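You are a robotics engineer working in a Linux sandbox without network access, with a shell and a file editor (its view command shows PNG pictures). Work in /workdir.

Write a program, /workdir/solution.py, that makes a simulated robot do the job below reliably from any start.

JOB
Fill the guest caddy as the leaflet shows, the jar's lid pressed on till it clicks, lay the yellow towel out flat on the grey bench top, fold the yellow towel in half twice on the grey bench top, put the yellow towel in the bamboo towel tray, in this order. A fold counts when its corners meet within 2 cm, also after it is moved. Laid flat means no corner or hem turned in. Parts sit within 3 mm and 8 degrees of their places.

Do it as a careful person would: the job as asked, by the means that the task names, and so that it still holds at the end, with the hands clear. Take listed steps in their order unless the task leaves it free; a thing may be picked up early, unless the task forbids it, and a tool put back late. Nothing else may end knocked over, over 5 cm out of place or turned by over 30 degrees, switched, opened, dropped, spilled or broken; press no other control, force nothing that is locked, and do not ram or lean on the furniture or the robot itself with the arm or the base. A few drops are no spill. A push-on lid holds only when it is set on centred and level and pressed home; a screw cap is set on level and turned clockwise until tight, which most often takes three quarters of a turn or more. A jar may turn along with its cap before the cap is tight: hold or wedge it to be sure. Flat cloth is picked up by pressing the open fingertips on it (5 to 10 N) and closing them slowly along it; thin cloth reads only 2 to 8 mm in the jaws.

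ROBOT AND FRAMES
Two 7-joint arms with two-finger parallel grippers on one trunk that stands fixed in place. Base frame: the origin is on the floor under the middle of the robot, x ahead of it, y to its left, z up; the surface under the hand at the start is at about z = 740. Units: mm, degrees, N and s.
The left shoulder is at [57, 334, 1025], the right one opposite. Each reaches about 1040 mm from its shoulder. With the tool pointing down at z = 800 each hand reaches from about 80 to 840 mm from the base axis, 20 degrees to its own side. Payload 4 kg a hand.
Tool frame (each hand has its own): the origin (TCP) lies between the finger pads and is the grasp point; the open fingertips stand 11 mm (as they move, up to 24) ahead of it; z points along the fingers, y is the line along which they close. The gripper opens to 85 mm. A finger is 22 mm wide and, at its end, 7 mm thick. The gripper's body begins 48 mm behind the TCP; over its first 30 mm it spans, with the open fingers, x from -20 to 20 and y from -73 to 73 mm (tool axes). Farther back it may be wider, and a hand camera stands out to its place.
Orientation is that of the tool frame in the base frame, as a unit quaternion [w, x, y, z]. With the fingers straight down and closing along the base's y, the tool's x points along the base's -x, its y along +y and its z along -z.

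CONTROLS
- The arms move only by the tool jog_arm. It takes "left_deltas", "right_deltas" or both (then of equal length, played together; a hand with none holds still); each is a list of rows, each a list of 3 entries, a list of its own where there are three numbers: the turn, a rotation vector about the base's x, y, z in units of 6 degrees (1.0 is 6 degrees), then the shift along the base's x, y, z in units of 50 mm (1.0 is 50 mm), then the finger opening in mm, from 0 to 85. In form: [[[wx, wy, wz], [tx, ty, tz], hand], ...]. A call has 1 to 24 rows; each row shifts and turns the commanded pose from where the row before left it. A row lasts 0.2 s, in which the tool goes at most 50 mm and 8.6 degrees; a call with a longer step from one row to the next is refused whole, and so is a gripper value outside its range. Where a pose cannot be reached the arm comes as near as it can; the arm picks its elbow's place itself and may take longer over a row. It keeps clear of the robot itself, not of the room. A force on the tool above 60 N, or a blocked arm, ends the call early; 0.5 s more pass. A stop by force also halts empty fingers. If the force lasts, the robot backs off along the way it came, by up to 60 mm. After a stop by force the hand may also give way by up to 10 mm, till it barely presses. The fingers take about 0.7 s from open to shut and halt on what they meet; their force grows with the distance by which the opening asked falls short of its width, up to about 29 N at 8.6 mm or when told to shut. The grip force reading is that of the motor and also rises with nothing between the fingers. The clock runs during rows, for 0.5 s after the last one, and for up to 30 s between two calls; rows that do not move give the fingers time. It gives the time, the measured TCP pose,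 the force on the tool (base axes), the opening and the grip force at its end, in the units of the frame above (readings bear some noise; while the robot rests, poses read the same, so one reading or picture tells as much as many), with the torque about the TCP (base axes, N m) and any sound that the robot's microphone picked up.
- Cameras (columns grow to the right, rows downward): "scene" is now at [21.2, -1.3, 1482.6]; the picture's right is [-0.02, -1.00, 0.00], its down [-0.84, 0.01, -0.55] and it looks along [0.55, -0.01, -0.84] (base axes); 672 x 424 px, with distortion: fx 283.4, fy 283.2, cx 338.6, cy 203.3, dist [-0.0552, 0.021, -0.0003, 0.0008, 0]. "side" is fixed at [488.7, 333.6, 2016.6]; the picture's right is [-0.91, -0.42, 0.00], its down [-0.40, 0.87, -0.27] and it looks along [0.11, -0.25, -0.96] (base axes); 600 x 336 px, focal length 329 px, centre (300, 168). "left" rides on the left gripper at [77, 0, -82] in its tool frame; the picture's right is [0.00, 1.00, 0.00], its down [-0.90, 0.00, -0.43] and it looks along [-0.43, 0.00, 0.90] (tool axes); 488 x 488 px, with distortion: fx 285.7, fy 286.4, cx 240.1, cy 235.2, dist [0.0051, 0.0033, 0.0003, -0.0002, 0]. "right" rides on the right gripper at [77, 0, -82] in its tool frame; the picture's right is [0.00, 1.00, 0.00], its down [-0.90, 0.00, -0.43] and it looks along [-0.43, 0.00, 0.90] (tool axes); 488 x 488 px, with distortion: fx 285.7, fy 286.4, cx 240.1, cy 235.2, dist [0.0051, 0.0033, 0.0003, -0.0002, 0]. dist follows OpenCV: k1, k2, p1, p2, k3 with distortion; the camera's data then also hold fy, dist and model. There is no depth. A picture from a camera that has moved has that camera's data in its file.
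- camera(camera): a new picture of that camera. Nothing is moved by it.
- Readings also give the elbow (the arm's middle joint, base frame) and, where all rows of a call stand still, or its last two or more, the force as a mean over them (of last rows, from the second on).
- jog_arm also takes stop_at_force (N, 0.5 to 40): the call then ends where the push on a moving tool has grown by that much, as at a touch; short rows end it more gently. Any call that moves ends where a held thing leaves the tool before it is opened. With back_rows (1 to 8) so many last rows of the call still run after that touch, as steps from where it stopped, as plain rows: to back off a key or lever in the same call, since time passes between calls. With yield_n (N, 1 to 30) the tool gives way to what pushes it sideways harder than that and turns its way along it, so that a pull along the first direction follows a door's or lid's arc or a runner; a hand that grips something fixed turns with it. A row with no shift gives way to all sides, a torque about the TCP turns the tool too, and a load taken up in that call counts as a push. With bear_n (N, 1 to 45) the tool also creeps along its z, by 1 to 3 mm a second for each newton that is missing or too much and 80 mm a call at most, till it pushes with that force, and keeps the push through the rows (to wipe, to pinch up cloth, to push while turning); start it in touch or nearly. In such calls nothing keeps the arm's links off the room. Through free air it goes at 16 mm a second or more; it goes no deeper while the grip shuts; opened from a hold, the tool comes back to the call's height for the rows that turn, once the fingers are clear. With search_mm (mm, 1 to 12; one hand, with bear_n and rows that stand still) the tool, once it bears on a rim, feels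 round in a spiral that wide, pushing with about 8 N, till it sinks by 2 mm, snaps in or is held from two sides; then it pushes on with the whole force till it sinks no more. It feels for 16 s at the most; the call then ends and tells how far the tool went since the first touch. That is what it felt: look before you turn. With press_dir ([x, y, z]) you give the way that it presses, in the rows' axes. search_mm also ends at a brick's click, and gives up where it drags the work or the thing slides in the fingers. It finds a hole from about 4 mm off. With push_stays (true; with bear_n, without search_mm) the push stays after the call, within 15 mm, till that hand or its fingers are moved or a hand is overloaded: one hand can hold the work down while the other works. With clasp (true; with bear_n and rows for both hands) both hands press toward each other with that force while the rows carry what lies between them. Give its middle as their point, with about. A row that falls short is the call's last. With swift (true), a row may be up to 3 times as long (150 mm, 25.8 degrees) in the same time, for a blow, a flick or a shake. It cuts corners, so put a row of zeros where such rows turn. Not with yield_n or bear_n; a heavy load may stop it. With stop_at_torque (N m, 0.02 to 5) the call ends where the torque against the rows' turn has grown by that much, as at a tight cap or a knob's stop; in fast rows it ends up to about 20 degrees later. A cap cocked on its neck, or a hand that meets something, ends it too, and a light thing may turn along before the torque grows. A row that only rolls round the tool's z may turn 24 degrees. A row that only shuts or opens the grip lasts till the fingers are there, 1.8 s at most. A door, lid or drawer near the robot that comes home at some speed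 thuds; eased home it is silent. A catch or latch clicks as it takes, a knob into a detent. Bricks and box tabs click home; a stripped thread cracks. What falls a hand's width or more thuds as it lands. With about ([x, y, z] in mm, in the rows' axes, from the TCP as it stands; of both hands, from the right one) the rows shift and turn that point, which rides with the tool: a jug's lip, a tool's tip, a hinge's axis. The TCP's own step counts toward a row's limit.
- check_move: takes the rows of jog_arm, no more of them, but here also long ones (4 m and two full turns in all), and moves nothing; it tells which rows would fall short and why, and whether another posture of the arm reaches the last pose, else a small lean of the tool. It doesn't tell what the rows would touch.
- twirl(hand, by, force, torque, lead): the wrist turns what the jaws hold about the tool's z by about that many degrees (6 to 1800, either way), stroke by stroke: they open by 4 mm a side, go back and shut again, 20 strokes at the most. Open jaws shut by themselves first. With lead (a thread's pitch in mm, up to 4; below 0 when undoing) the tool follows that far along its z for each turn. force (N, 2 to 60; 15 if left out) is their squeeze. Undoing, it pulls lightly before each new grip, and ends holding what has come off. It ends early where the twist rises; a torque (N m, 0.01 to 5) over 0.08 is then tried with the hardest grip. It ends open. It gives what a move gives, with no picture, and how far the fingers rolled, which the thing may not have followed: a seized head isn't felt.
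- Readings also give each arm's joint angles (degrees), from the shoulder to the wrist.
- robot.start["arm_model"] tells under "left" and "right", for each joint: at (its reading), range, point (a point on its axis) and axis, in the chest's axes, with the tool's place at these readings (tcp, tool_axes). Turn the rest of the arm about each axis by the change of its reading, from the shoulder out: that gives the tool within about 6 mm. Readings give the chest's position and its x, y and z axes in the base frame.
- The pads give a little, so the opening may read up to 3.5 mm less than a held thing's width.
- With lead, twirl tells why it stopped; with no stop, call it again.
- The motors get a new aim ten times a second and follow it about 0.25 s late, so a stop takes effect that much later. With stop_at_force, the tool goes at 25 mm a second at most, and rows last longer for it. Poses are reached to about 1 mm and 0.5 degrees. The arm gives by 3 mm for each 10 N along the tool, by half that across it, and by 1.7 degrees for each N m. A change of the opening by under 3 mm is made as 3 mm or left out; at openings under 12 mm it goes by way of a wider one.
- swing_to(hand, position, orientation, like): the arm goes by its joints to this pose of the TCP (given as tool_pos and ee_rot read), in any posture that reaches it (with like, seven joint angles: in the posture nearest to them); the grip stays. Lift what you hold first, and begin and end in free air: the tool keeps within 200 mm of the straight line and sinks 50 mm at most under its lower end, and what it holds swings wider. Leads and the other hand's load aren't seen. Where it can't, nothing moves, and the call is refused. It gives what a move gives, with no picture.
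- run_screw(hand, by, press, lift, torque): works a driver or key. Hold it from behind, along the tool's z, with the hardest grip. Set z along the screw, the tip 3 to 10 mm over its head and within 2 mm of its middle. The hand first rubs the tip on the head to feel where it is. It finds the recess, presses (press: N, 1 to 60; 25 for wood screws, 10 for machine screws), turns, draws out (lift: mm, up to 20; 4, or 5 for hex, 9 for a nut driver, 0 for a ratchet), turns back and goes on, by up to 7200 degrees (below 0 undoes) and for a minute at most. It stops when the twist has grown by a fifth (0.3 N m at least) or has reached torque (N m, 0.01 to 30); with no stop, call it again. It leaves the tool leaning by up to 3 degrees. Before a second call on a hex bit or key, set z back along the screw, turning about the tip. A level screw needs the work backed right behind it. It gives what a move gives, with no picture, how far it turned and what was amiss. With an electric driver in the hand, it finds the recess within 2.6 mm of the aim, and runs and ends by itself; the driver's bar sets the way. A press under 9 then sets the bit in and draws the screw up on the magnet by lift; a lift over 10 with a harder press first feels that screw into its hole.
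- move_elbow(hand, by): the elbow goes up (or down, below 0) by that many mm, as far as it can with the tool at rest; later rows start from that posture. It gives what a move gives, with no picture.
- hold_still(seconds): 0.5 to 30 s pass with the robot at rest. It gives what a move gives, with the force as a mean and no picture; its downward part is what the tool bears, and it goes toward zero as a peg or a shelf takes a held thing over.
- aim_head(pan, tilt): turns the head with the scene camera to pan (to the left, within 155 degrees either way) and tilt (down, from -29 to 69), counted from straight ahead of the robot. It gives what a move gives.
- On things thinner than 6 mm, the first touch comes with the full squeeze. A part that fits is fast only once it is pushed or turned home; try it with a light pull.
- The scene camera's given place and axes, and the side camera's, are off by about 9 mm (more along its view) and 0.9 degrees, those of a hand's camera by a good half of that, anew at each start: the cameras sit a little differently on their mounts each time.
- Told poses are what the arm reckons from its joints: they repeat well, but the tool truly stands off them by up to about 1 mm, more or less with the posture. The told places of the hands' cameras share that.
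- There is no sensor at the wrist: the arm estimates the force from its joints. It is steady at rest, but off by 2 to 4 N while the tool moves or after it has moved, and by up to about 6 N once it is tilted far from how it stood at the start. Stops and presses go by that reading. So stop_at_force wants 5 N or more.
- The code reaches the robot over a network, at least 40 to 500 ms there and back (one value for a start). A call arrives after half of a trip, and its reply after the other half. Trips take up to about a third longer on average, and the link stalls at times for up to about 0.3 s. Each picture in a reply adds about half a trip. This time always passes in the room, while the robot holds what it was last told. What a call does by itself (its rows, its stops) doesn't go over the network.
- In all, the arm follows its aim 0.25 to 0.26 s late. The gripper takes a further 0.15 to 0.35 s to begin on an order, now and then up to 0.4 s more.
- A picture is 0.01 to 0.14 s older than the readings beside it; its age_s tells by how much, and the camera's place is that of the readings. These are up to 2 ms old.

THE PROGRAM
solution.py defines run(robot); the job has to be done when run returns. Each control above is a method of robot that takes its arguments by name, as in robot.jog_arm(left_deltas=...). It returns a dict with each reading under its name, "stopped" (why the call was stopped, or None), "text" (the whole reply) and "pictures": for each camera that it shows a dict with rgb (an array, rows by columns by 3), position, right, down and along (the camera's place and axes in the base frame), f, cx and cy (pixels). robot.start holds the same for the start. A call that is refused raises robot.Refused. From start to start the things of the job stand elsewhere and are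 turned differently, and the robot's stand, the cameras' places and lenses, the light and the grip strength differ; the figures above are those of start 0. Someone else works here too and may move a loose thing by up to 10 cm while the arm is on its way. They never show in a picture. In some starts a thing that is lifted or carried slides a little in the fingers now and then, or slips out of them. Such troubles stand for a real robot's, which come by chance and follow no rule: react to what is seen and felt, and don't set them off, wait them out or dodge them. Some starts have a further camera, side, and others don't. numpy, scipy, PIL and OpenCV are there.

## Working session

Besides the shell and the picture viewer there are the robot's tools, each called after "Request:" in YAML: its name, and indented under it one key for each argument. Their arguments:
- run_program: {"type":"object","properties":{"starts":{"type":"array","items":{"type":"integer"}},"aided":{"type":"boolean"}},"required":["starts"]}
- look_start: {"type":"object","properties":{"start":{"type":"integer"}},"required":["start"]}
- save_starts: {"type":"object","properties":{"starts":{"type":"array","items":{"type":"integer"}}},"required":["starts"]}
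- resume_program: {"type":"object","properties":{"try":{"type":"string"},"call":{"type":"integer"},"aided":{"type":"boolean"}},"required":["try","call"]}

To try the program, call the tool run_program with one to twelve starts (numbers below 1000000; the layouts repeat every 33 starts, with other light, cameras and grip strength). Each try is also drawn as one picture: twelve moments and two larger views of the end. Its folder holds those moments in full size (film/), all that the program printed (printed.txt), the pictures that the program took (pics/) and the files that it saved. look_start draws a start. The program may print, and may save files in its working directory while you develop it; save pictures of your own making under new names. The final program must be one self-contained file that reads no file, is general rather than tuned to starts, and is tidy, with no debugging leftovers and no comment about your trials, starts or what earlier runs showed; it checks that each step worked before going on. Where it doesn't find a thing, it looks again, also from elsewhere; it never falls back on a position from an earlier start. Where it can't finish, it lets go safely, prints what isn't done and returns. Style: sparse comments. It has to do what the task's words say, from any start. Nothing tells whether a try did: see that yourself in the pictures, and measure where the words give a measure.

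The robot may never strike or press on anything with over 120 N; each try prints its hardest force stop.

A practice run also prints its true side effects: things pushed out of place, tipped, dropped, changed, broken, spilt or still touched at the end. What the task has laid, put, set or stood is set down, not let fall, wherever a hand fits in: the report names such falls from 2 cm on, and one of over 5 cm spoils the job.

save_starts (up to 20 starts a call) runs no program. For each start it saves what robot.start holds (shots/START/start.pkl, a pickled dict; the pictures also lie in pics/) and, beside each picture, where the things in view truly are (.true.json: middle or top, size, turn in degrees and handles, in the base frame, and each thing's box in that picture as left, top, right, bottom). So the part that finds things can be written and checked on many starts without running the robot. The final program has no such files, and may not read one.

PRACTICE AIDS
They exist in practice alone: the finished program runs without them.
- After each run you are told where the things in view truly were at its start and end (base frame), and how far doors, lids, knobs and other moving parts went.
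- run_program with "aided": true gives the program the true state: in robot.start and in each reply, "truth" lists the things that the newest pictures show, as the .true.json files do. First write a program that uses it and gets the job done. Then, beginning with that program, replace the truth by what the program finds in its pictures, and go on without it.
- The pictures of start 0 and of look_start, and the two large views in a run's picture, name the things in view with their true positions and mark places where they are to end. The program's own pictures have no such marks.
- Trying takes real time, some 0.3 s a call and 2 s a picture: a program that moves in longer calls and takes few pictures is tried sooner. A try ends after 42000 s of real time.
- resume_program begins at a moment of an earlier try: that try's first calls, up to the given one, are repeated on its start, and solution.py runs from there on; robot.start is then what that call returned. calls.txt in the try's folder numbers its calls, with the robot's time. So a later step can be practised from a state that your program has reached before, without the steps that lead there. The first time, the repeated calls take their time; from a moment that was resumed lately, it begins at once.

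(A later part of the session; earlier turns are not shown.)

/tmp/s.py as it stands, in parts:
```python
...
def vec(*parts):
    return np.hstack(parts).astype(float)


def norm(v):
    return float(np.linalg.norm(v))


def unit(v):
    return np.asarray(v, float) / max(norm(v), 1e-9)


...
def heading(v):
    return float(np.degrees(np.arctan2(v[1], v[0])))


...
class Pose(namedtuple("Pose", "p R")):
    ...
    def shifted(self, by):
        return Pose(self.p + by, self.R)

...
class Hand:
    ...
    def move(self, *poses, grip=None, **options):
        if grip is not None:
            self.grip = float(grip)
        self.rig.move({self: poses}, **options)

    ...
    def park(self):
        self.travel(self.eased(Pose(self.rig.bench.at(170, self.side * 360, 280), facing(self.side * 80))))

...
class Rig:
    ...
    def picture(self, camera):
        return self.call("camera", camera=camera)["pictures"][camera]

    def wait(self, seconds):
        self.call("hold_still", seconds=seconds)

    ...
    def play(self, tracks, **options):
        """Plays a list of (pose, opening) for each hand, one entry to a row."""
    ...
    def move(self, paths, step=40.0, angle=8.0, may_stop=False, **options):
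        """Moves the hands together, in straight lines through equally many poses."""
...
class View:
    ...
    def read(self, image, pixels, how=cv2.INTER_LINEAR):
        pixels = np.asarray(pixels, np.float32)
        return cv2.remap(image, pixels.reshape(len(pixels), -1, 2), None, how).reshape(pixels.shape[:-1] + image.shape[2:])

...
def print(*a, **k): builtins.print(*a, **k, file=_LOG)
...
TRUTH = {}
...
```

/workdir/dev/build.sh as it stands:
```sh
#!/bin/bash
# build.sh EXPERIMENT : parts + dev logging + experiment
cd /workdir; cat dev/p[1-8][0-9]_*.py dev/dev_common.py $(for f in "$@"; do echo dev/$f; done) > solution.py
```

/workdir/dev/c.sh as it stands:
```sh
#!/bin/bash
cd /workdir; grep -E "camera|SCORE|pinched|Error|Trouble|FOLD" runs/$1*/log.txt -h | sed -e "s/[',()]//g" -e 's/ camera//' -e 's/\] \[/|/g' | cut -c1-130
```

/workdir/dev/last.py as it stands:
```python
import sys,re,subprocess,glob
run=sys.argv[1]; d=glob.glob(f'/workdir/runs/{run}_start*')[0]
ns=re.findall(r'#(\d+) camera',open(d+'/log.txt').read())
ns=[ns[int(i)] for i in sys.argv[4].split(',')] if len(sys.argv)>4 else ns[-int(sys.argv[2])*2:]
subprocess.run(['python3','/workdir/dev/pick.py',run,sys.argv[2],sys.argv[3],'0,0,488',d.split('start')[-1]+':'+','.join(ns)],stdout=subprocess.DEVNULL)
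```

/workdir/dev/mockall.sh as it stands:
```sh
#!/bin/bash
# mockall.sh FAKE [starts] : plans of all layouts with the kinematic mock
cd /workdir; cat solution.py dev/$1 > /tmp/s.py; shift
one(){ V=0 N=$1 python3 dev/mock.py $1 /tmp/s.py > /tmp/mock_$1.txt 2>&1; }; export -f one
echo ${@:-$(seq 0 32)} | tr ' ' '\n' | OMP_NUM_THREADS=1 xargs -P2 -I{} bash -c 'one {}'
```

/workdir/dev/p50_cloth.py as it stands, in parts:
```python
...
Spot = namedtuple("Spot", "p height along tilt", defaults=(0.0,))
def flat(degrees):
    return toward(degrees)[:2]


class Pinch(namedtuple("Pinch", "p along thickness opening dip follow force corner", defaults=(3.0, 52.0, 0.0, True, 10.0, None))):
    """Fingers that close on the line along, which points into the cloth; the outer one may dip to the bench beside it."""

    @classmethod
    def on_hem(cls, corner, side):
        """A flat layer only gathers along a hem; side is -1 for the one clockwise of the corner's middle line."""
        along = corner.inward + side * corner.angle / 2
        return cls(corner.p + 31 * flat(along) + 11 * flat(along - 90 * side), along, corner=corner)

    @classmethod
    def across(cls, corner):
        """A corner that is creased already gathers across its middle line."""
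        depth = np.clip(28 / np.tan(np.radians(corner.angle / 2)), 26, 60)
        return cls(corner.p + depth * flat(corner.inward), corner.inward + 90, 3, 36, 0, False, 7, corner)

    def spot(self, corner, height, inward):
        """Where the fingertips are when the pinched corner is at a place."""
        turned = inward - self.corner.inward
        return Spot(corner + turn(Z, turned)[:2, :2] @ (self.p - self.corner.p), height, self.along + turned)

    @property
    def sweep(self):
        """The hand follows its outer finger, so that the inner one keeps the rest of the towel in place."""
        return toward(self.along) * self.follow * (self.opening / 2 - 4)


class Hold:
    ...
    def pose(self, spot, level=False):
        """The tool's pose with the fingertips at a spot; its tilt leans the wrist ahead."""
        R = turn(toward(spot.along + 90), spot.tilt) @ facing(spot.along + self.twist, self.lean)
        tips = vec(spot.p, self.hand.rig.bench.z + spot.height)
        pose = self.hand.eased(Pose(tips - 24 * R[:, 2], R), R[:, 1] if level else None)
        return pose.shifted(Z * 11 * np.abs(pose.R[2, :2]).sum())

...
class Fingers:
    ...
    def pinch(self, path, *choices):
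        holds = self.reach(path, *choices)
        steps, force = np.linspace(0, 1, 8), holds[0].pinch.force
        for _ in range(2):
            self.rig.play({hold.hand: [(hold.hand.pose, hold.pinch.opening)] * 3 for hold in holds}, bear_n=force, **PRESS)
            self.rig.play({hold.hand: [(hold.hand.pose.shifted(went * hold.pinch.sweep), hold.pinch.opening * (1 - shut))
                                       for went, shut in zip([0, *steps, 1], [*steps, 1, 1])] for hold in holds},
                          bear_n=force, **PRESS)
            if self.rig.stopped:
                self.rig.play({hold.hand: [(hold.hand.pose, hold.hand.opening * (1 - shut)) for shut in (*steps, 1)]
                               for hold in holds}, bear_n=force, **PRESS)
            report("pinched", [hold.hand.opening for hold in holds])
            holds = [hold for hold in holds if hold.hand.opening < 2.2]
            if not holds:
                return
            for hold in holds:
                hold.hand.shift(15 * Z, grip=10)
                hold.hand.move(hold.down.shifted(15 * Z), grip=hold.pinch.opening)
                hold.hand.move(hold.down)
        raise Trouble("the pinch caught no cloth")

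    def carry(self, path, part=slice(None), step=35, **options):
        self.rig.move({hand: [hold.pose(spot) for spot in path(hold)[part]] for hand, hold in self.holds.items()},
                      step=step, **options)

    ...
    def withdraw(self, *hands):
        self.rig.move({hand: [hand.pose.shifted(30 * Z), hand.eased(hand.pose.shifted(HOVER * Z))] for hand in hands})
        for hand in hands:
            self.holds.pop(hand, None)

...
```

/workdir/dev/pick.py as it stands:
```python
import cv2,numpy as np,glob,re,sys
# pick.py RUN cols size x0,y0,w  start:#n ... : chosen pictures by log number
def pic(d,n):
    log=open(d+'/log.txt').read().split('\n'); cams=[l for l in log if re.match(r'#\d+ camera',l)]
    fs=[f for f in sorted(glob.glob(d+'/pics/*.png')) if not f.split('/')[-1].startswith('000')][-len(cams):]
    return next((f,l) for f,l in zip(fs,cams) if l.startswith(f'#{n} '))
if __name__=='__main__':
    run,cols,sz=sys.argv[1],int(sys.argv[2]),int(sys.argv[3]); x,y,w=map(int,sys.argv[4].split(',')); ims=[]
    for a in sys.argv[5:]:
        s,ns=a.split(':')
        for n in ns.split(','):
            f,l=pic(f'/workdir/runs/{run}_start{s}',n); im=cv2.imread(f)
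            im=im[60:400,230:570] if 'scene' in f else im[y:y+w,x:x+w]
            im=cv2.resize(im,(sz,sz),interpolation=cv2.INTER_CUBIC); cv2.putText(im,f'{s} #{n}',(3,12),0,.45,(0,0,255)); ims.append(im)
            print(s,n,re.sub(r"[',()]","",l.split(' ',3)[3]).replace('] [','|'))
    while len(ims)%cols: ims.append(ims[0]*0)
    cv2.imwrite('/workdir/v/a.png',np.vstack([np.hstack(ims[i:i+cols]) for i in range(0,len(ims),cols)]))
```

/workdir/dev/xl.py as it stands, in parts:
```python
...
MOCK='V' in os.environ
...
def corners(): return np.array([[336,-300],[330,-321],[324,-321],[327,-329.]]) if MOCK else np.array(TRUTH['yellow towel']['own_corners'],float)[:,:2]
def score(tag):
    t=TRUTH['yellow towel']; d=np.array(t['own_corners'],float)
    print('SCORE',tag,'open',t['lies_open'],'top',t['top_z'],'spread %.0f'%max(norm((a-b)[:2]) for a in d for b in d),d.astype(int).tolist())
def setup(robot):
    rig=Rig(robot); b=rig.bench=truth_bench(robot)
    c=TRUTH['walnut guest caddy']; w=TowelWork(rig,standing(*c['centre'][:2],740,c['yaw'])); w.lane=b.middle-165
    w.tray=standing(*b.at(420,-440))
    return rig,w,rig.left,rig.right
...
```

View /workdir/v/a.png

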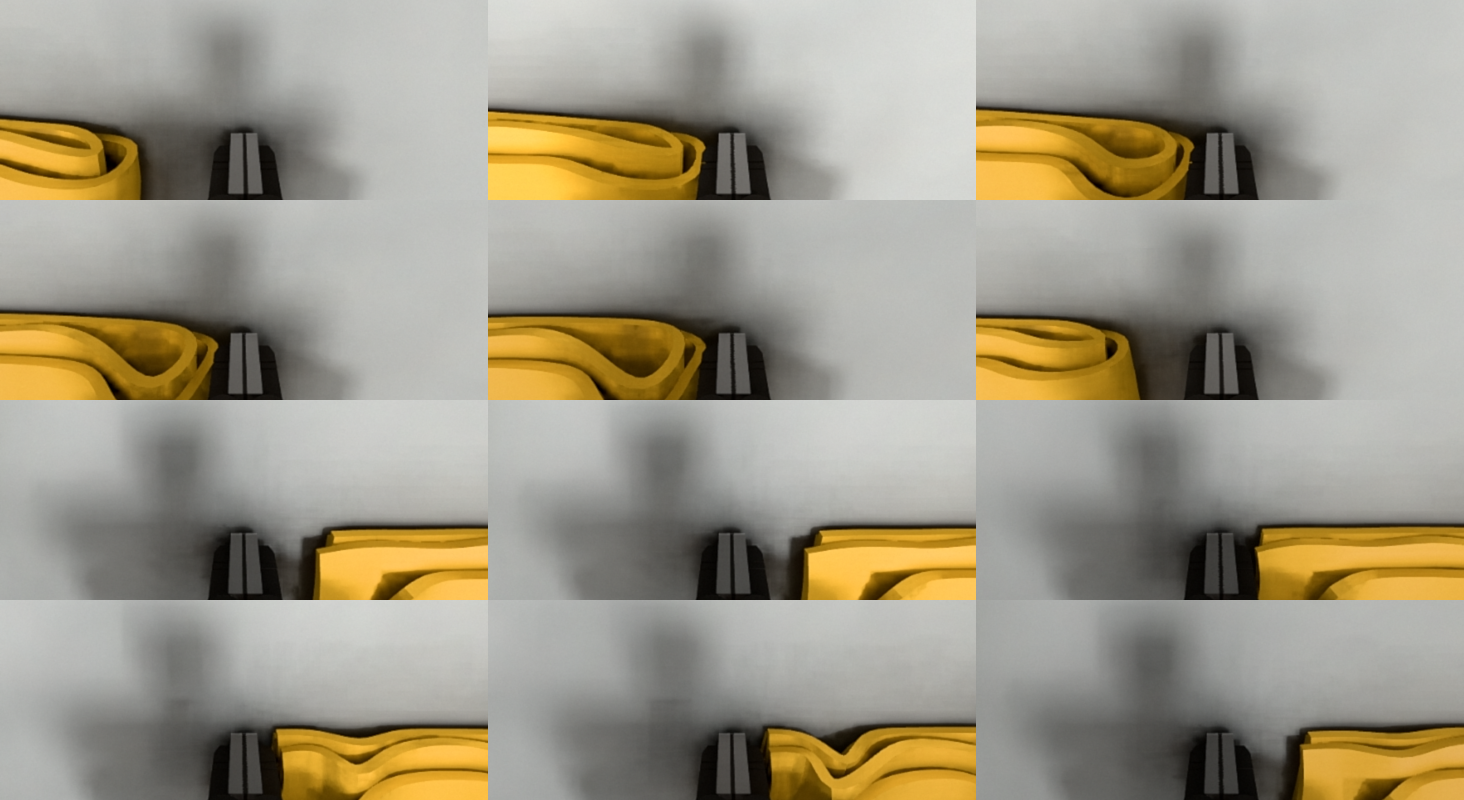

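```bash
cd /workdir/dev; python3 - <<'EOF'
s=open('p50_cloth.py').read()
s=s.replace('"p along thickness opening dip follow force corner", defaults=(3.0, 52.0, 0.0, True, 10.0, None)','"p along thickness opening dip follow force corner shut", defaults=(3.0, 52.0, 0.0, True, 10.0, None, 0.0)')
s=s.replace("hold.pinch.opening * (1 - shut))\n","max(hold.pinch.shut, hold.pinch.opening * (1 - shut)))\n")
open('p50_cloth.py','w').write(s)
EOF
grep -n "pinch.shut" p50_cloth.py; cat >> xl.py <<'EOF'
def fold2d(w,l,r,depth,far=30,T1=25,T2=45,shut=15,off=25,hang=True):
    rig=w.rig; L,R=rig.hands; u=unit(r-l); along=heading(u); v=flat(along+90); U=vec(u,0)
    insets={R:15,L:depth-far}
    P={h:Pinch(l+26*u+i*v,along,6,68,5,shut=shut if h is R else 0) for h,i in insets.items()}
    goal=[r-off*u]; more={R:0,L:8}; k={R:1,L:0}
    def at(st,side=0): return lambda hold:[Spot(goal[0]+(insets[hold.hand]+side)*v-a*u,h+more[hold.hand],along,t*k[hold.hand]) for a,h,t in st]
    up=at([(205,35,0),(130,120,0),(50,215,T1),(10,255,T1),(10,232,T1),(40,212,T1),(70,184,T1),(140,112,T1),(115,88,T1)])
    down=lambda hold:at([(80,45,T2),(68,20,T2)],5)(hold)
    path=lambda hold:up(hold)+down(hold)
    w.pinch(path,P); rig.picture('right'); w.carry(up,slice(4),step=20); rig.wait(1); rig.picture('right')
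    w.carry(up,slice(4,7),step=12); rig.picture('right')
    w.carry(up,slice(7,9),step=15); rig.picture('right')
    if not MOCK: d=corners(); goal[0]=(d[1]+d[2])/2
    w.carry(down,step=15); rig.picture('right')
    rig.play({h:[(h.pose.shifted(-w.holds[h].along*(g/2-6)),g) for g in (24,36,48,60,70,70,70,70)] for h in P}); rig.picture('right')
    rig.move({h:[h.pose.shifted(-h.pose.R[:,2]*45+U*10)] for h in P},step=8); rig.picture('right')
    w.withdraw(L,R); rig.picture('right'); score('fold2')
EOF
cat > x22.py <<'EOF'
@guarded
def run(robot):
    rig,w,L,R=setup(robot)
    L.park()
    fold2d(w,vec(333,-25),vec(330,-321),198)
EOF
./build.sh xl.py x22.py; ./mockall.sh none.py 11; grep -E "LIMIT|ARMS|plan|Error|Trouble" /tmp/mock_11.txt
```

```text
128:            self.rig.play({hold.hand: [(hold.hand.pose.shifted(went * hold.pinch.sweep), max(hold.pinch.shut, hold.pinch.opening * (1 - shut)))
  > plan 7.4 [('right', -90, 0, 68, array([347.7, -51.2])), ('left', -90, 30, 68, array([500.7, -52.7]))]
```

Request:
resume_program:
  try: "037_start11"
  call: 77
  aided: true

```text
start 11: the program ran to its end; ended at 216 s after 22 calls; force stops 0; side effects: none; picture: runs/042_start11/film.png
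truly, at the start (base frame, mm): walnut guest caddy middle [614.0, 190.0, 753.0], turned -112.0 degrees; green shampoo bottle middle [730.0, 430.0, 786.0], turned -86.0 degrees; yellow conditioner bottle middle [723.0, 519.0, 786.0], turned -86.0 degrees; blue shower gel bottle middle [733.0, 385.0, 786.0], turned -86.0 degrees; pink body milk bottle middle [727.0, 475.0, 786.0], turned -86.0 degrees; cotton pad jar middle [655.0, 494.0, 769.0], turned -86.0 degrees; white tumbler middle [662.0, 399.0, 785.0], turned -86.0 degrees; guest soap dish middle [523.0, 472.0, 754.0], turned -86.0 degrees; lavender soap bar middle [588.0, 484.0, 758.0], turned -86.0 degrees; wooden jar lid middle [592.0, 394.0, 754.0], turned -86.0 degrees; yellow towel middle [622.0, -98.0, 762.0], its own corners [[636.0, 6.0, 743.0], [538.0, -87.0, 754.0], [489.0, -192.0, 744.0], [680.0, -18.0, 766.0]], 25% lying open; grey bench top top [600.0, -10.0, 740.0], turned -90.0 degrees; bamboo towel tray top [630.0, -450.0, 746.0], turned -90.0 degrees; cream toiletries tray middle [624.0, 442.0, 746.0], turned -86.0 degrees
truly, at the end (base frame, mm): walnut guest caddy middle [614.0, 190.0, 753.0], turned -112.0 degrees; green shampoo bottle middle [730.0, 430.0, 786.0], turned -86.0 degrees; yellow conditioner bottle middle [723.0, 519.0, 786.0], turned -86.0 degrees; blue shower gel bottle middle [733.0, 385.0, 786.0], turned -86.0 degrees; pink body milk bottle middle [727.0, 475.0, 786.0], turned -86.0 degrees; cotton pad jar middle [655.0, 494.0, 769.0], turned -86.0 degrees; white tumbler middle [662.0, 399.0, 785.0], turned -86.0 degrees; guest soap dish middle [523.0, 472.0, 754.0], turned -86.0 degrees; lavender soap bar middle [588.0, 484.0, 758.0], turned -86.0 degrees; wooden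 jar lid middle [592.0, 394.0, 754.0], turned -86.0 degrees; yellow towel middle [444.0, -226.0, 751.0], its own corners [[361.0, -288.0, 763.0], [354.0, -296.0, 743.0], [351.0, -308.0, 749.0], [358.0, -309.0, 755.0]], 28% lying open; grey bench top top [600.0, -10.0, 740.0], turned -90.0 degrees; bamboo towel tray top [630.0, -450.0, 746.0], turned -90.0 degrees; bamboo towel tray middle [630.0, -450.0, 754.0], turned -90.0 degrees
```

```bash
cd /workdir; dev/c.sh 042_start11 | cut -c1-160; python3 dev/last.py 042 4 380
```

```text
  > pinched [13.2 9.1]
#7 right [[338 -74 743|331 -312 745|326 -312 751|334 -73 767]] 0.44 782.0
#10 right [[345 -275 981|347 -309 748|343 -315 751|329 -295 1017]] 0.08 1026.0
#12 right [[347 -211 914|345 -296 744|342 -309 751|330 -231 950]] 0.17 959.0
#14 right [[347 -166 819|344 -298 744|342 -311 751|331 -187 854]] 0.28 863.0
#16 right [[364 -213 765|344 -296 744|340 -307 751|348 -250 787]] 0.26 795.0
#18 right [[361 -209 772|354 -296 744|352 -308 751|370 -265 816]] 0.28 816.0
#20 right [[361 -288 763|354 -296 743|351 -308 749|358 -309 755]] 0.28 775.0
#22 right [[361 -288 763|354 -296 743|351 -308 749|358 -309 755]] 0.28 775.0
SCORE fold2 open 0.28 top 775.0 spread 22 [[361 -288 763|354 -296 743|351 -308 749|358 -309 755]]
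```

View /workdir/v/a.png

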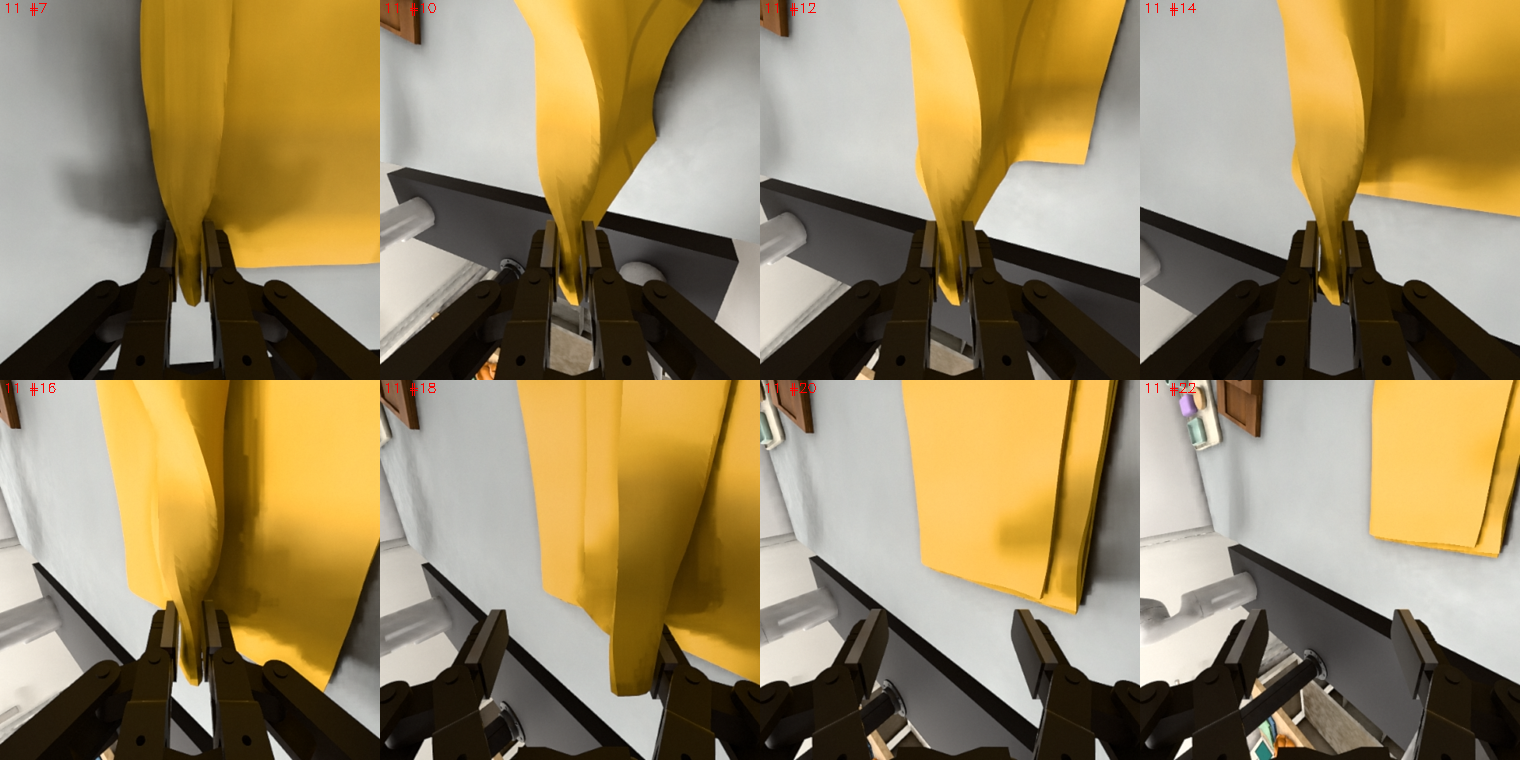

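```bash
cd /workdir/dev; sed -i 's/fold2d(w,vec(333,-25),vec(330,-321),198)/fold2d(w,vec(333,-25),vec(330,-321),198,shut=0,T1=30,T2=50)/' x22.py; ./build.sh xl.py x22.py; ./mockall.sh none.py 11; grep -E "LIMIT|ARMS|plan|Error|Trouble" /tmp/mock_11.txt; grep -E "^#(15|17|19) " ../runs/042_start11/log.txt | cut -c1-260
```

```text
  > plan 7.4 [('right', -90, 0, 68, array([347.7, -51.2])), ('left', -90, 30, 68, array([500.7, -52.7]))]
#15 jog_a t=209.2 w=257  l [ 522.1 -229.4  796.4] j[ 38  71 -11  36 -15  71 -30] F[-1.7 -2.2  2.4] o8.4 r [ 363.5 -254.1  785. ] j[-20  46   7 129 -63  52  86] F[ 4.  -1.2  0.3] o12.7  
#17 jog_a t=211.8 w=281  l [ 523.7 -203.2  785.7] j[ 35  69 -12  43 -15  67 -27] F[-0.3 -1.2 -0.7] o70.1 r [ 364.6 -233.1  805.3] j[-17  42   6 130 -64  52  83] F[ 3.6 -3.1 -1. ] o70.3  
#19 jog_a t=214.2 w=299  l [ 533.9 -197.4  826.7] j[ 34  67 -11  40 -15  72 -28] F[ 0.8 -3.3  2.9] o70.1 r [ 364.2 -274.7  837.9] j[-21  37  10 127 -54  59  77] F[ 2.8  0.  -2.4] o70.3  
```

Request:
resume_program:
  try: "037_start11"
  call: 77
  aided: true

```text
start 11: the program ran to its end; ended at 217 s after 22 calls; force stops 0; side effects: none; picture: runs/043_start11/film.png
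truly, at the start (base frame, mm): walnut guest caddy middle [614.0, 190.0, 753.0], turned -112.0 degrees; green shampoo bottle middle [730.0, 430.0, 786.0], turned -86.0 degrees; yellow conditioner bottle middle [723.0, 519.0, 786.0], turned -86.0 degrees; blue shower gel bottle middle [733.0, 385.0, 786.0], turned -86.0 degrees; pink body milk bottle middle [727.0, 475.0, 786.0], turned -86.0 degrees; cotton pad jar middle [655.0, 494.0, 769.0], turned -86.0 degrees; white tumbler middle [662.0, 399.0, 785.0], turned -86.0 degrees; guest soap dish middle [523.0, 472.0, 754.0], turned -86.0 degrees; lavender soap bar middle [588.0, 484.0, 758.0], turned -86.0 degrees; wooden jar lid middle [592.0, 394.0, 754.0], turned -86.0 degrees; yellow towel middle [622.0, -98.0, 762.0], its own corners [[636.0, 6.0, 743.0], [538.0, -87.0, 754.0], [489.0, -192.0, 744.0], [680.0, -18.0, 766.0]], 25% lying open; grey bench top top [600.0, -10.0, 740.0], turned -90.0 degrees; bamboo towel tray top [630.0, -450.0, 746.0], turned -90.0 degrees; cream toiletries tray middle [624.0, 442.0, 746.0], turned -86.0 degrees
truly, at the end (base frame, mm): walnut guest caddy middle [614.0, 190.0, 753.0], turned -112.0 degrees; green shampoo bottle middle [730.0, 430.0, 786.0], turned -86.0 degrees; yellow conditioner bottle middle [723.0, 519.0, 786.0], turned -86.0 degrees; blue shower gel bottle middle [733.0, 385.0, 786.0], turned -86.0 degrees; pink body milk bottle middle [727.0, 475.0, 786.0], turned -86.0 degrees; cotton pad jar middle [655.0, 494.0, 769.0], turned -86.0 degrees; white tumbler middle [662.0, 399.0, 785.0], turned -86.0 degrees; guest soap dish middle [523.0, 472.0, 754.0], turned -86.0 degrees; lavender soap bar middle [588.0, 484.0, 758.0], turned -86.0 degrees; wooden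 jar lid middle [592.0, 394.0, 754.0], turned -86.0 degrees; yellow towel middle [432.0, -236.0, 751.0], its own corners [[341.0, -287.0, 767.0], [338.0, -297.0, 744.0], [332.0, -307.0, 750.0], [337.0, -308.0, 758.0]], 28% lying open; grey bench top top [600.0, -10.0, 740.0], turned -90.0 degrees; bamboo towel tray top [630.0, -450.0, 746.0], turned -90.0 degrees; bamboo towel tray middle [630.0, -450.0, 754.0], turned -90.0 degrees
```

```bash
cd /workdir; dev/c.sh 043_start11 | cut -c1-160; python3 dev/last.py 043 4 380
```

```text
  > pinched [7.7 9.1]
#7 right [[338 -76 744|329 -309 745|323 -309 751|334 -75 766]] 0.43 782.0
#10 right [[333 -286 993|341 -309 750|336 -316 754|329 -299 1015]] 0.08 1028.0
#12 right [[335 -222 927|340 -296 744|334 -306 750|330 -235 949]] 0.17 962.0
#14 right [[335 -178 832|339 -299 744|334 -310 751|331 -191 854]] 0.28 866.0
#16 right [[347 -231 769|338 -297 744|332 -307 751|342 -252 784]] 0.27 795.0
#18 right [[344 -215 768|338 -297 744|332 -307 751|343 -233 800]] 0.28 803.0
#20 right [[341 -287 767|338 -297 744|332 -307 750|337 -308 758]] 0.28 775.0
#22 right [[341 -287 767|338 -297 744|332 -307 750|337 -308 758]] 0.28 775.0
SCORE fold2 open 0.28 top 775.0 spread 22 [[341 -287 767|338 -297 744|332 -307 750|337 -308 758]]
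```

View /workdir/v/a.png

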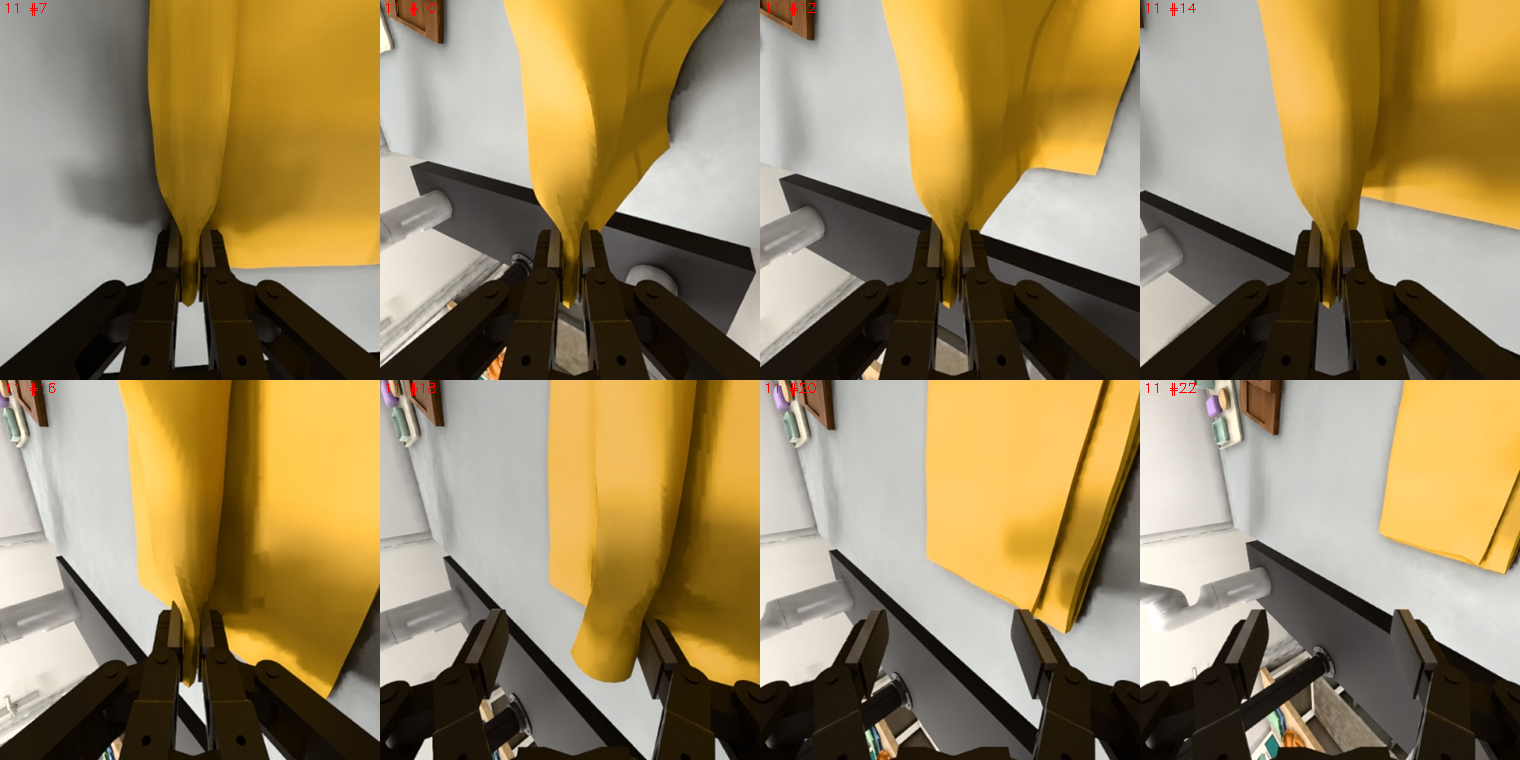

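```bash
cd /workdir/dev; cat >> xl.py <<'EOF'
def fold1s(w,c,tilt=30,psi=15):
    rig=w.rig; L,R=rig.hands
    l,r=(c[0]+c[3])/2,(c[1]+c[2])/2; u=unit(r-l); yaw=heading(u)+90
    P={L:Pinch(l+15*u,yaw-psi,3,56,0,False),R:Pinch(r-15*u,yaw-psi,3,56,0,False)}; half=norm(r-l)/2-16
    def at(st): return lambda hold:[Spot(w.at(55+a,hold.hand.side*half),h,0,t) for a,h,t in st]
    lay=at([(10,225,tilt),(10,190,tilt),(28,160,tilt),(125,68,tilt),(205,12,tilt),(245,8,tilt),(265,20,tilt),(285,60,tilt)])
    path=lambda hold:[Spot(hold.pinch.p,70,yaw),Spot(hold.pinch.p,205,yaw)]+lay(hold)
    w.pinch(path,P); rig.picture('right'); w.carry(path,slice(3),step=30); rig.wait(1); rig.picture('right'); w.carry(path,slice(3,7),step=20)
    w.carry(path,slice(7,8),step=15); rig.picture('right')
    rig.play({h:[(h.pose,24)] for h in P}); w.carry(path,slice(8,10),step=15); rig.picture('right')
    for h in P: h.grip=0
    w.carry(at([(215,60,0),(215,22,0)]),step=20)
    w.carry(at([(240,14,0),(262,9,0),(280,9,0),(285,50,0)]),step=8)
    w.withdraw(L,R)
def fold2e(w,l,r,depth,far=30,T=50,opening=78):
    """l: the bottom leaf's near left corner; r: middle of the near right ones"""
    rig=w.rig; L,R=rig.hands; u=unit(r-l); along=heading(u); v=flat(along+90); U=vec(u,0)
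    insets={R:15,L:depth-far}
    P={h:Pinch(l+(opening/2-7)*u+i*v,along,6,opening,5) for h,i in insets.items()}
    goal=[r-10*u]; more={R:0,L:8}; k={R:1,L:0}
    def at(st,side=0): return lambda hold:[Spot(goal[0]+(insets[hold.hand]+side)*v-a*u,h+more[hold.hand],along,t*k[hold.hand]) for a,h,t in st]
    up=at([(212,35,0),(160,95,T*.4),(120,92,T*.8)])
    down=lambda hold:at([(78,45,T),(66,20,T)],3)(hold)
    path=lambda hold:up(hold)+down(hold)
    w.pinch(path,P); rig.picture('right'); w.carry(up,step=20); rig.picture('right')
    if not MOCK: d=corners(); goal[0]=(d[1]+d[2])/2
    w.carry(down,step=15); rig.picture('right')
    rig.play({h:[(h.pose.shifted(-w.holds[h].along*(g/2-6)),g) for g in (24,36,48,60,70,70,70,70)] for h in P}); rig.picture('right')
    rig.move({h:[h.pose.shifted(-h.pose.R[:,2]*45+U*10)] for h in P},step=8); rig.picture('right')
    w.withdraw(L,R); rig.picture('right'); score('fold2')
EOF
cat > x23.py <<'EOF'
@guarded
def run(robot):
    rig,w,L,R=setup(robot)
    fold1s(w,np.array([[685,-21],[687,-315],[289,-322],[288,-27.]])); rig.picture('right'); score('fold1')
    d=corners() if not MOCK else np.array([[333,-25],[333,-320]])[[0,1,1,0]]
    if max(norm(d[0]-d[3]),norm(d[1]-d[2]))>22: return
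    L.park()
    u=unit(d[1]-d[0]); l=(d[0]+d[3])/2; l=l+u*min((d[0]-l)@u,(d[3]-l)@u)
    fold2e(w,l,(d[1]+d[2])/2,198)
EOF
./build.sh xl.py x23.py; ./mockall.sh none.py 11; grep -E "LIMIT|ARMS|plan|Error|Trouble" /tmp/mock_11.txt
```

```text
  > plan 0.0 [('right', -90, 0, 56, array([ 487.9, -303.5])), ('left', 90, 0, 56, array([486.6, -39. ]))]
  > plan 7.0 [('right', -90, 0, 78, array([348., -57.])), ('left', -90, 30, 78, array([501., -57.]))]
```

Request:
resume_program:
  try: "018_start11"
  call: 58
  aided: true

```text
start 11: the program ran to its end; ended at 216 s after 39 calls; force stops 0; side effects: none; picture: runs/044_start11/film.png
truly, at the start (base frame, mm): walnut guest caddy middle [614.0, 190.0, 753.0], turned -112.0 degrees; green shampoo bottle middle [730.0, 430.0, 786.0], turned -86.0 degrees; yellow conditioner bottle middle [723.0, 519.0, 786.0], turned -86.0 degrees; blue shower gel bottle middle [733.0, 385.0, 786.0], turned -86.0 degrees; pink body milk bottle middle [727.0, 475.0, 786.0], turned -86.0 degrees; cotton pad jar middle [655.0, 494.0, 769.0], turned -86.0 degrees; white tumbler middle [662.0, 399.0, 785.0], turned -86.0 degrees; guest soap dish middle [523.0, 472.0, 754.0], turned -86.0 degrees; lavender soap bar middle [588.0, 484.0, 758.0], turned -86.0 degrees; wooden jar lid middle [592.0, 394.0, 754.0], turned -86.0 degrees; yellow towel middle [622.0, -98.0, 762.0], its own corners [[636.0, 6.0, 743.0], [538.0, -87.0, 754.0], [489.0, -192.0, 744.0], [680.0, -18.0, 766.0]], 25% lying open; grey bench top top [600.0, -10.0, 740.0], turned -90.0 degrees; bamboo towel tray top [630.0, -450.0, 746.0], turned -90.0 degrees; cream toiletries tray middle [624.0, 442.0, 746.0], turned -86.0 degrees
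truly, at the end (base frame, mm): walnut guest caddy middle [614.0, 190.0, 753.0], turned -112.0 degrees; green shampoo bottle middle [730.0, 430.0, 786.0], turned -86.0 degrees; yellow conditioner bottle middle [723.0, 519.0, 786.0], turned -86.0 degrees; blue shower gel bottle middle [733.0, 385.0, 786.0], turned -86.0 degrees; pink body milk bottle middle [727.0, 475.0, 786.0], turned -86.0 degrees; cotton pad jar middle [655.0, 494.0, 769.0], turned -86.0 degrees; white tumbler middle [662.0, 399.0, 785.0], turned -86.0 degrees; guest soap dish middle [523.0, 472.0, 754.0], turned -86.0 degrees; lavender soap bar middle [588.0, 484.0, 758.0], turned -86.0 degrees; wooden jar lid middle [592.0, 394.0, 754.0], turned -86.0 degrees; yellow towel middle [464.0, -239.0, 752.0], its own corners [[393.0, -312.0, 769.0], [391.0, -316.0, 743.0], [381.0, -331.0, 746.0], [378.0, -323.0, 758.0]], 27% lying open; grey bench top top [600.0, -10.0, 740.0], turned -90.0 degrees; bamboo towel tray top [630.0, -450.0, 746.0], turned -90.0 degrees; bamboo towel tray middle [630.0, -450.0, 754.0], turned -90.0 degrees
```

```bash
cd /workdir; dev/c.sh 044_start11 | cut -c1-160; python3 dev/last.py 044 4 380
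```

```text
  > pinched [6.5 7.2]
#6 right [[663 -14 745|667 -313 743|312 -327 743|311 -31 753]] 0.92 758.0
#9 right [[286 -22 782|277 -319 781|275 -335 793|258 -44 784]] 0.1 978.0
#12 right [[342 -22 743|347 -321 743|335 -335 745|327 -37 745]] 0.5 767.0
#15 right [[342 -22 743|346 -321 743|333 -335 745|327 -37 745]] 0.51 760.0
#19 right [[375 -19 743|372 -317 743|359 -331 745|359 -33 745]] 0.52 758.0
SCORE fold1 open 0.52 top 758.0 spread 312 [[375 -19 743|372 -317 743|359 -331 745|359 -33 745]]
  > pinched [10.3 7.9]
#29 right [[378 -80 744|369 -308 743|356 -321 745|381 -80 778]] 0.43 780.0
#31 right [[374 -194 834|371 -319 743|358 -332 745|378 -217 861]] 0.28 869.0
#33 right [[378 -257 769|370 -318 743|357 -331 746|382 -285 791]] 0.26 802.0
#35 right [[387 -239 778|390 -316 743|379 -331 745|388 -295 806]] 0.27 806.0
#37 right [[393 -312 769|391 -316 743|381 -331 746|378 -323 758]] 0.27 779.0
#39 right [[393 -312 769|391 -316 743|381 -331 746|378 -323 758]] 0.27 779.0
SCORE fold2 open 0.27 top 779.0 spread 22 [[393 -312 769|391 -316 743|381 -331 746|378 -323 758]]
```

View /workdir/v/a.png

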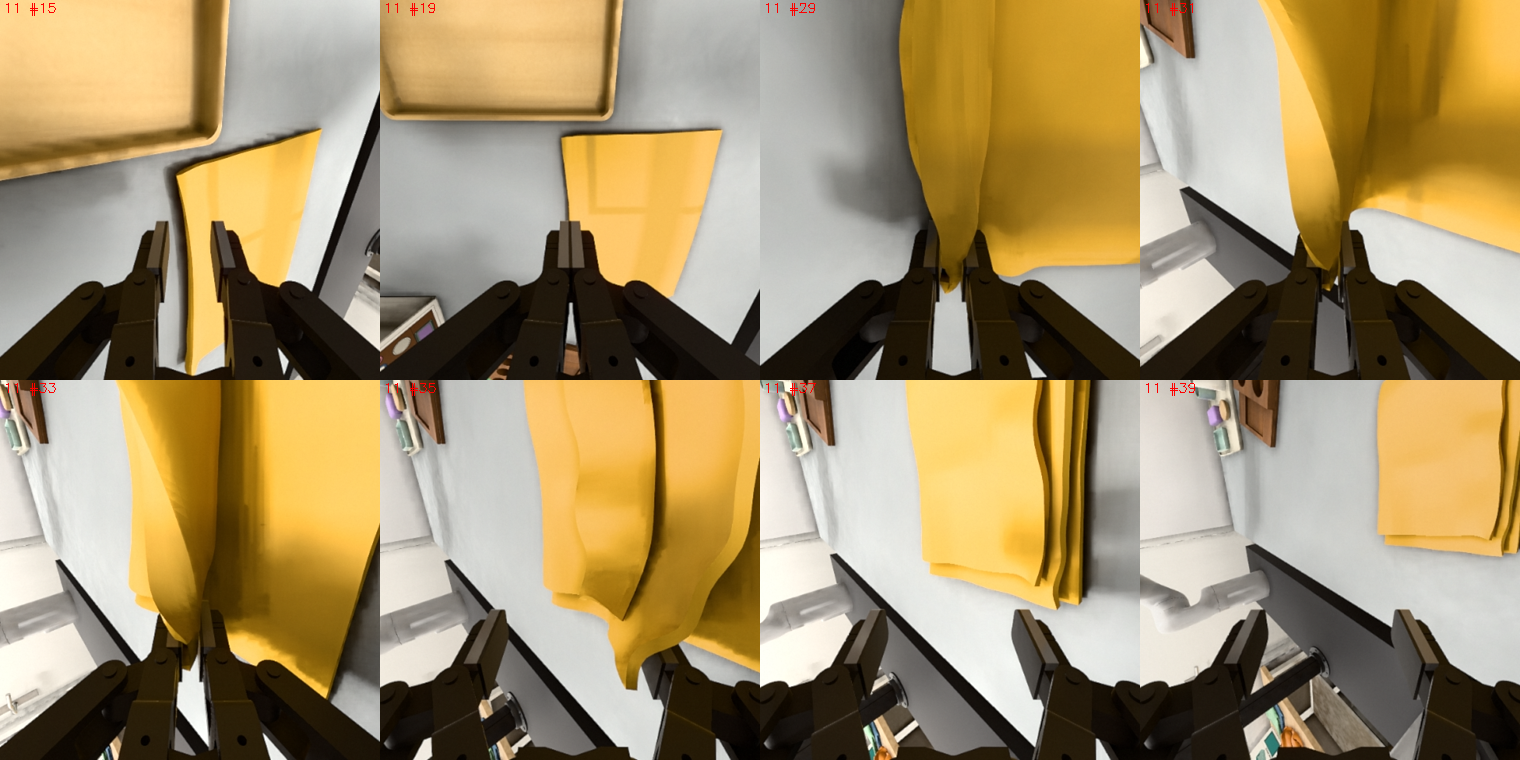

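```bash
cd /workdir/dev; cat > x24.py <<'EOF'
@guarded
def run(robot):
    rig,w,L,R=setup(robot)
    c=np.array([[685,-21],[687,-315],[289,-322],[288,-27.]]); psi=14
    l,r=(c[0]+c[3])/2,(c[1]+c[2])/2; u=unit(r-l); yaw=heading(u)+90
    P={L:Pinch(l+15*u,yaw-psi,3,56,0,False),R:Pinch(r-15*u,yaw-psi,3,56,0,False)}; half=norm(r-l)/2-16
    def at(st,al=0,more=0): return lambda hold:[Spot(w.at(65+a,hold.hand.side*(half+more)),h,al,t) for a,h,t in st]
    lay=at([(30,215,65),(30,160,65),(125,90,50)])
    path=lambda hold:[Spot(hold.pinch.p,70,yaw),Spot(hold.pinch.p,205,yaw)]+lay(hold)
    w.pinch(path,P); w.carry(path,slice(2),step=30)
    def show(tag):
        rig.picture('right'); d=np.array(TRUTH['yellow towel']['own_corners'],float)
        print('SCORE',tag,'top-bottom',(d[3]-d[0]).tolist(),(d[2]-d[1]).tolist())
    for tag,st,al,more,step in (
        ('T65',[(30,205,65),(30,175,65),(45,148,65),(110,90,55)],0,0,20),
        ('T65 drag',[(10,205,65),(10,175,65),(70,160,65),(110,140,65),(150,85,50)],0,0,20),
        ('T65 vertical',[(70,205,65),(70,175,65),(70,130,65),(110,85,55)],0,0,12),
        ('T30 drag',[(0,215,30),(0,190,30),(60,178,30),(100,158,30),(160,90,30)],0,0,20),
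        ('T65 yawed',[(30,205,65),(30,175,65),(45,148,65),(110,90,55)],-psi,0,20),
        ('T65 taut',[(30,205,65),(30,175,65),(45,148,65),(110,90,55)],0,3,20),
        ('T65 fast',[(20,205,65),(20,190,65),(130,85,55)],0,0,48)):
        p=at(st,al,more); w.carry(p,slice(1),step=35); rig.wait(1); show(tag+' hang'); w.carry(p,slice(1,None),step=step); show(tag)
EOF
./build.sh xl.py x24.py; ./mockall.sh none.py 11; grep -E "LIMIT|ARMS|plan|Error|Trouble" /tmp/mock_11.txt
```

```text
  > plan 0.0 [('right', -90, 0, 56, array([ 487.9, -303.5])), ('left', 90, 0, 56, array([486.6, -39. ]))]
```

Request:
resume_program:
  try: "018_start11"
  call: 58
  aided: true

```text
start 11: the program ran to its end; ended at 203 s after 41 calls; force stops 0; side effects: guest towel is still touched; picture: runs/045_start11/film.png
truly, at the start (base frame, mm): walnut guest caddy middle [614.0, 190.0, 753.0], turned -112.0 degrees; green shampoo bottle middle [730.0, 430.0, 786.0], turned -86.0 degrees; yellow conditioner bottle middle [723.0, 519.0, 786.0], turned -86.0 degrees; blue shower gel bottle middle [733.0, 385.0, 786.0], turned -86.0 degrees; pink body milk bottle middle [727.0, 475.0, 786.0], turned -86.0 degrees; cotton pad jar middle [655.0, 494.0, 769.0], turned -86.0 degrees; white tumbler middle [662.0, 399.0, 785.0], turned -86.0 degrees; guest soap dish middle [523.0, 472.0, 754.0], turned -86.0 degrees; lavender soap bar middle [588.0, 484.0, 758.0], turned -86.0 degrees; wooden jar lid middle [592.0, 394.0, 754.0], turned -86.0 degrees; yellow towel middle [622.0, -98.0, 762.0], its own corners [[636.0, 6.0, 743.0], [538.0, -87.0, 754.0], [489.0, -192.0, 744.0], [680.0, -18.0, 766.0]], 25% lying open; grey bench top top [600.0, -10.0, 740.0], turned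 -90.0 degrees; bamboo towel tray top [630.0, -450.0, 746.0], turned -90.0 degrees; cream toiletries tray middle [624.0, 442.0, 746.0], turned -86.0 degrees
truly, at the end (base frame, mm): walnut guest caddy middle [614.0, 190.0, 753.0], turned -112.0 degrees; green shampoo bottle middle [730.0, 430.0, 786.0], turned -86.0 degrees; yellow conditioner bottle middle [723.0, 519.0, 786.0], turned -86.0 degrees; blue shower gel bottle middle [733.0, 385.0, 786.0], turned -86.0 degrees; pink body milk bottle middle [727.0, 475.0, 786.0], turned -86.0 degrees; cotton pad jar middle [655.0, 494.0, 769.0], turned -86.0 degrees; white tumbler middle [662.0, 399.0, 785.0], turned -86.0 degrees; guest soap dish middle [523.0, 472.0, 754.0], turned -86.0 degrees; lavender soap bar middle [588.0, 484.0, 758.0], turned -86.0 degrees; wooden jar lid middle [592.0, 394.0, 754.0], turned -86.0 degrees; yellow towel middle [362.0, -176.0, 770.0], its own corners [[293.0, -24.0, 743.0], [291.0, -320.0, 743.0], [276.0, -327.0, 744.0], [278.0, -30.0, 745.0]], 38% lying open; grey bench top top [600.0, -10.0, 740.0], turned -90.0 degrees; bamboo towel tray top [630.0, -450.0, 746.0], turned -90.0 degrees; bamboo towel tray middle [630.0, -450.0, 754.0], turned -90.0 degrees
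```

```bash
cd /workdir; grep -E "SCORE|pinched" runs/045_start11/log.txt | cut -c1-160; python3 dev/last.py 045 4 300
```

```text
  > pinched [6.7, 7.2]
SCORE T65 hang top-bottom [-34.0, -16.0, 10.0] [-7.0, -8.0, 8.0]
SCORE T65 top-bottom [-22.0, -10.0, 0.0] [-21.0, -9.0, -4.0]
SCORE T65 drag hang top-bottom [-20.0, -10.0, 8.0] [-1.0, -8.0, 9.0]
SCORE T65 drag top-bottom [-2.0, -10.0, 12.0] [2.0, -9.0, 6.0]
SCORE T65 vertical hang top-bottom [-17.0, -10.0, 8.0] [-3.0, -7.0, 7.0]
SCORE T65 vertical top-bottom [-9.0, -8.0, 0.0] [-8.0, -8.0, -1.0]
SCORE T30 drag hang top-bottom [-9.0, -12.0, 2.0] [-5.0, -9.0, 6.0]
SCORE T30 drag top-bottom [-14.0, -10.0, 7.0] [-11.0, -9.0, 5.0]
SCORE T65 yawed hang top-bottom [-15.0, -6.0, 10.0] [-2.0, -5.0, 6.0]
SCORE T65 yawed top-bottom [-7.0, -7.0, 0.0] [-2.0, -6.0, 4.0]
SCORE T65 taut hang top-bottom [-7.0, -8.0, 10.0] [-1.0, -6.0, 7.0]
SCORE T65 taut top-bottom [-1.0, -6.0, 5.0] [-1.0, -6.0, 5.0]
SCORE T65 fast hang top-bottom [-4.0, -6.0, 11.0] [-1.0, -7.0, 8.0]
SCORE T65 fast top-bottom [-15.0, -6.0, 2.0] [-15.0, -7.0, 1.0]
```

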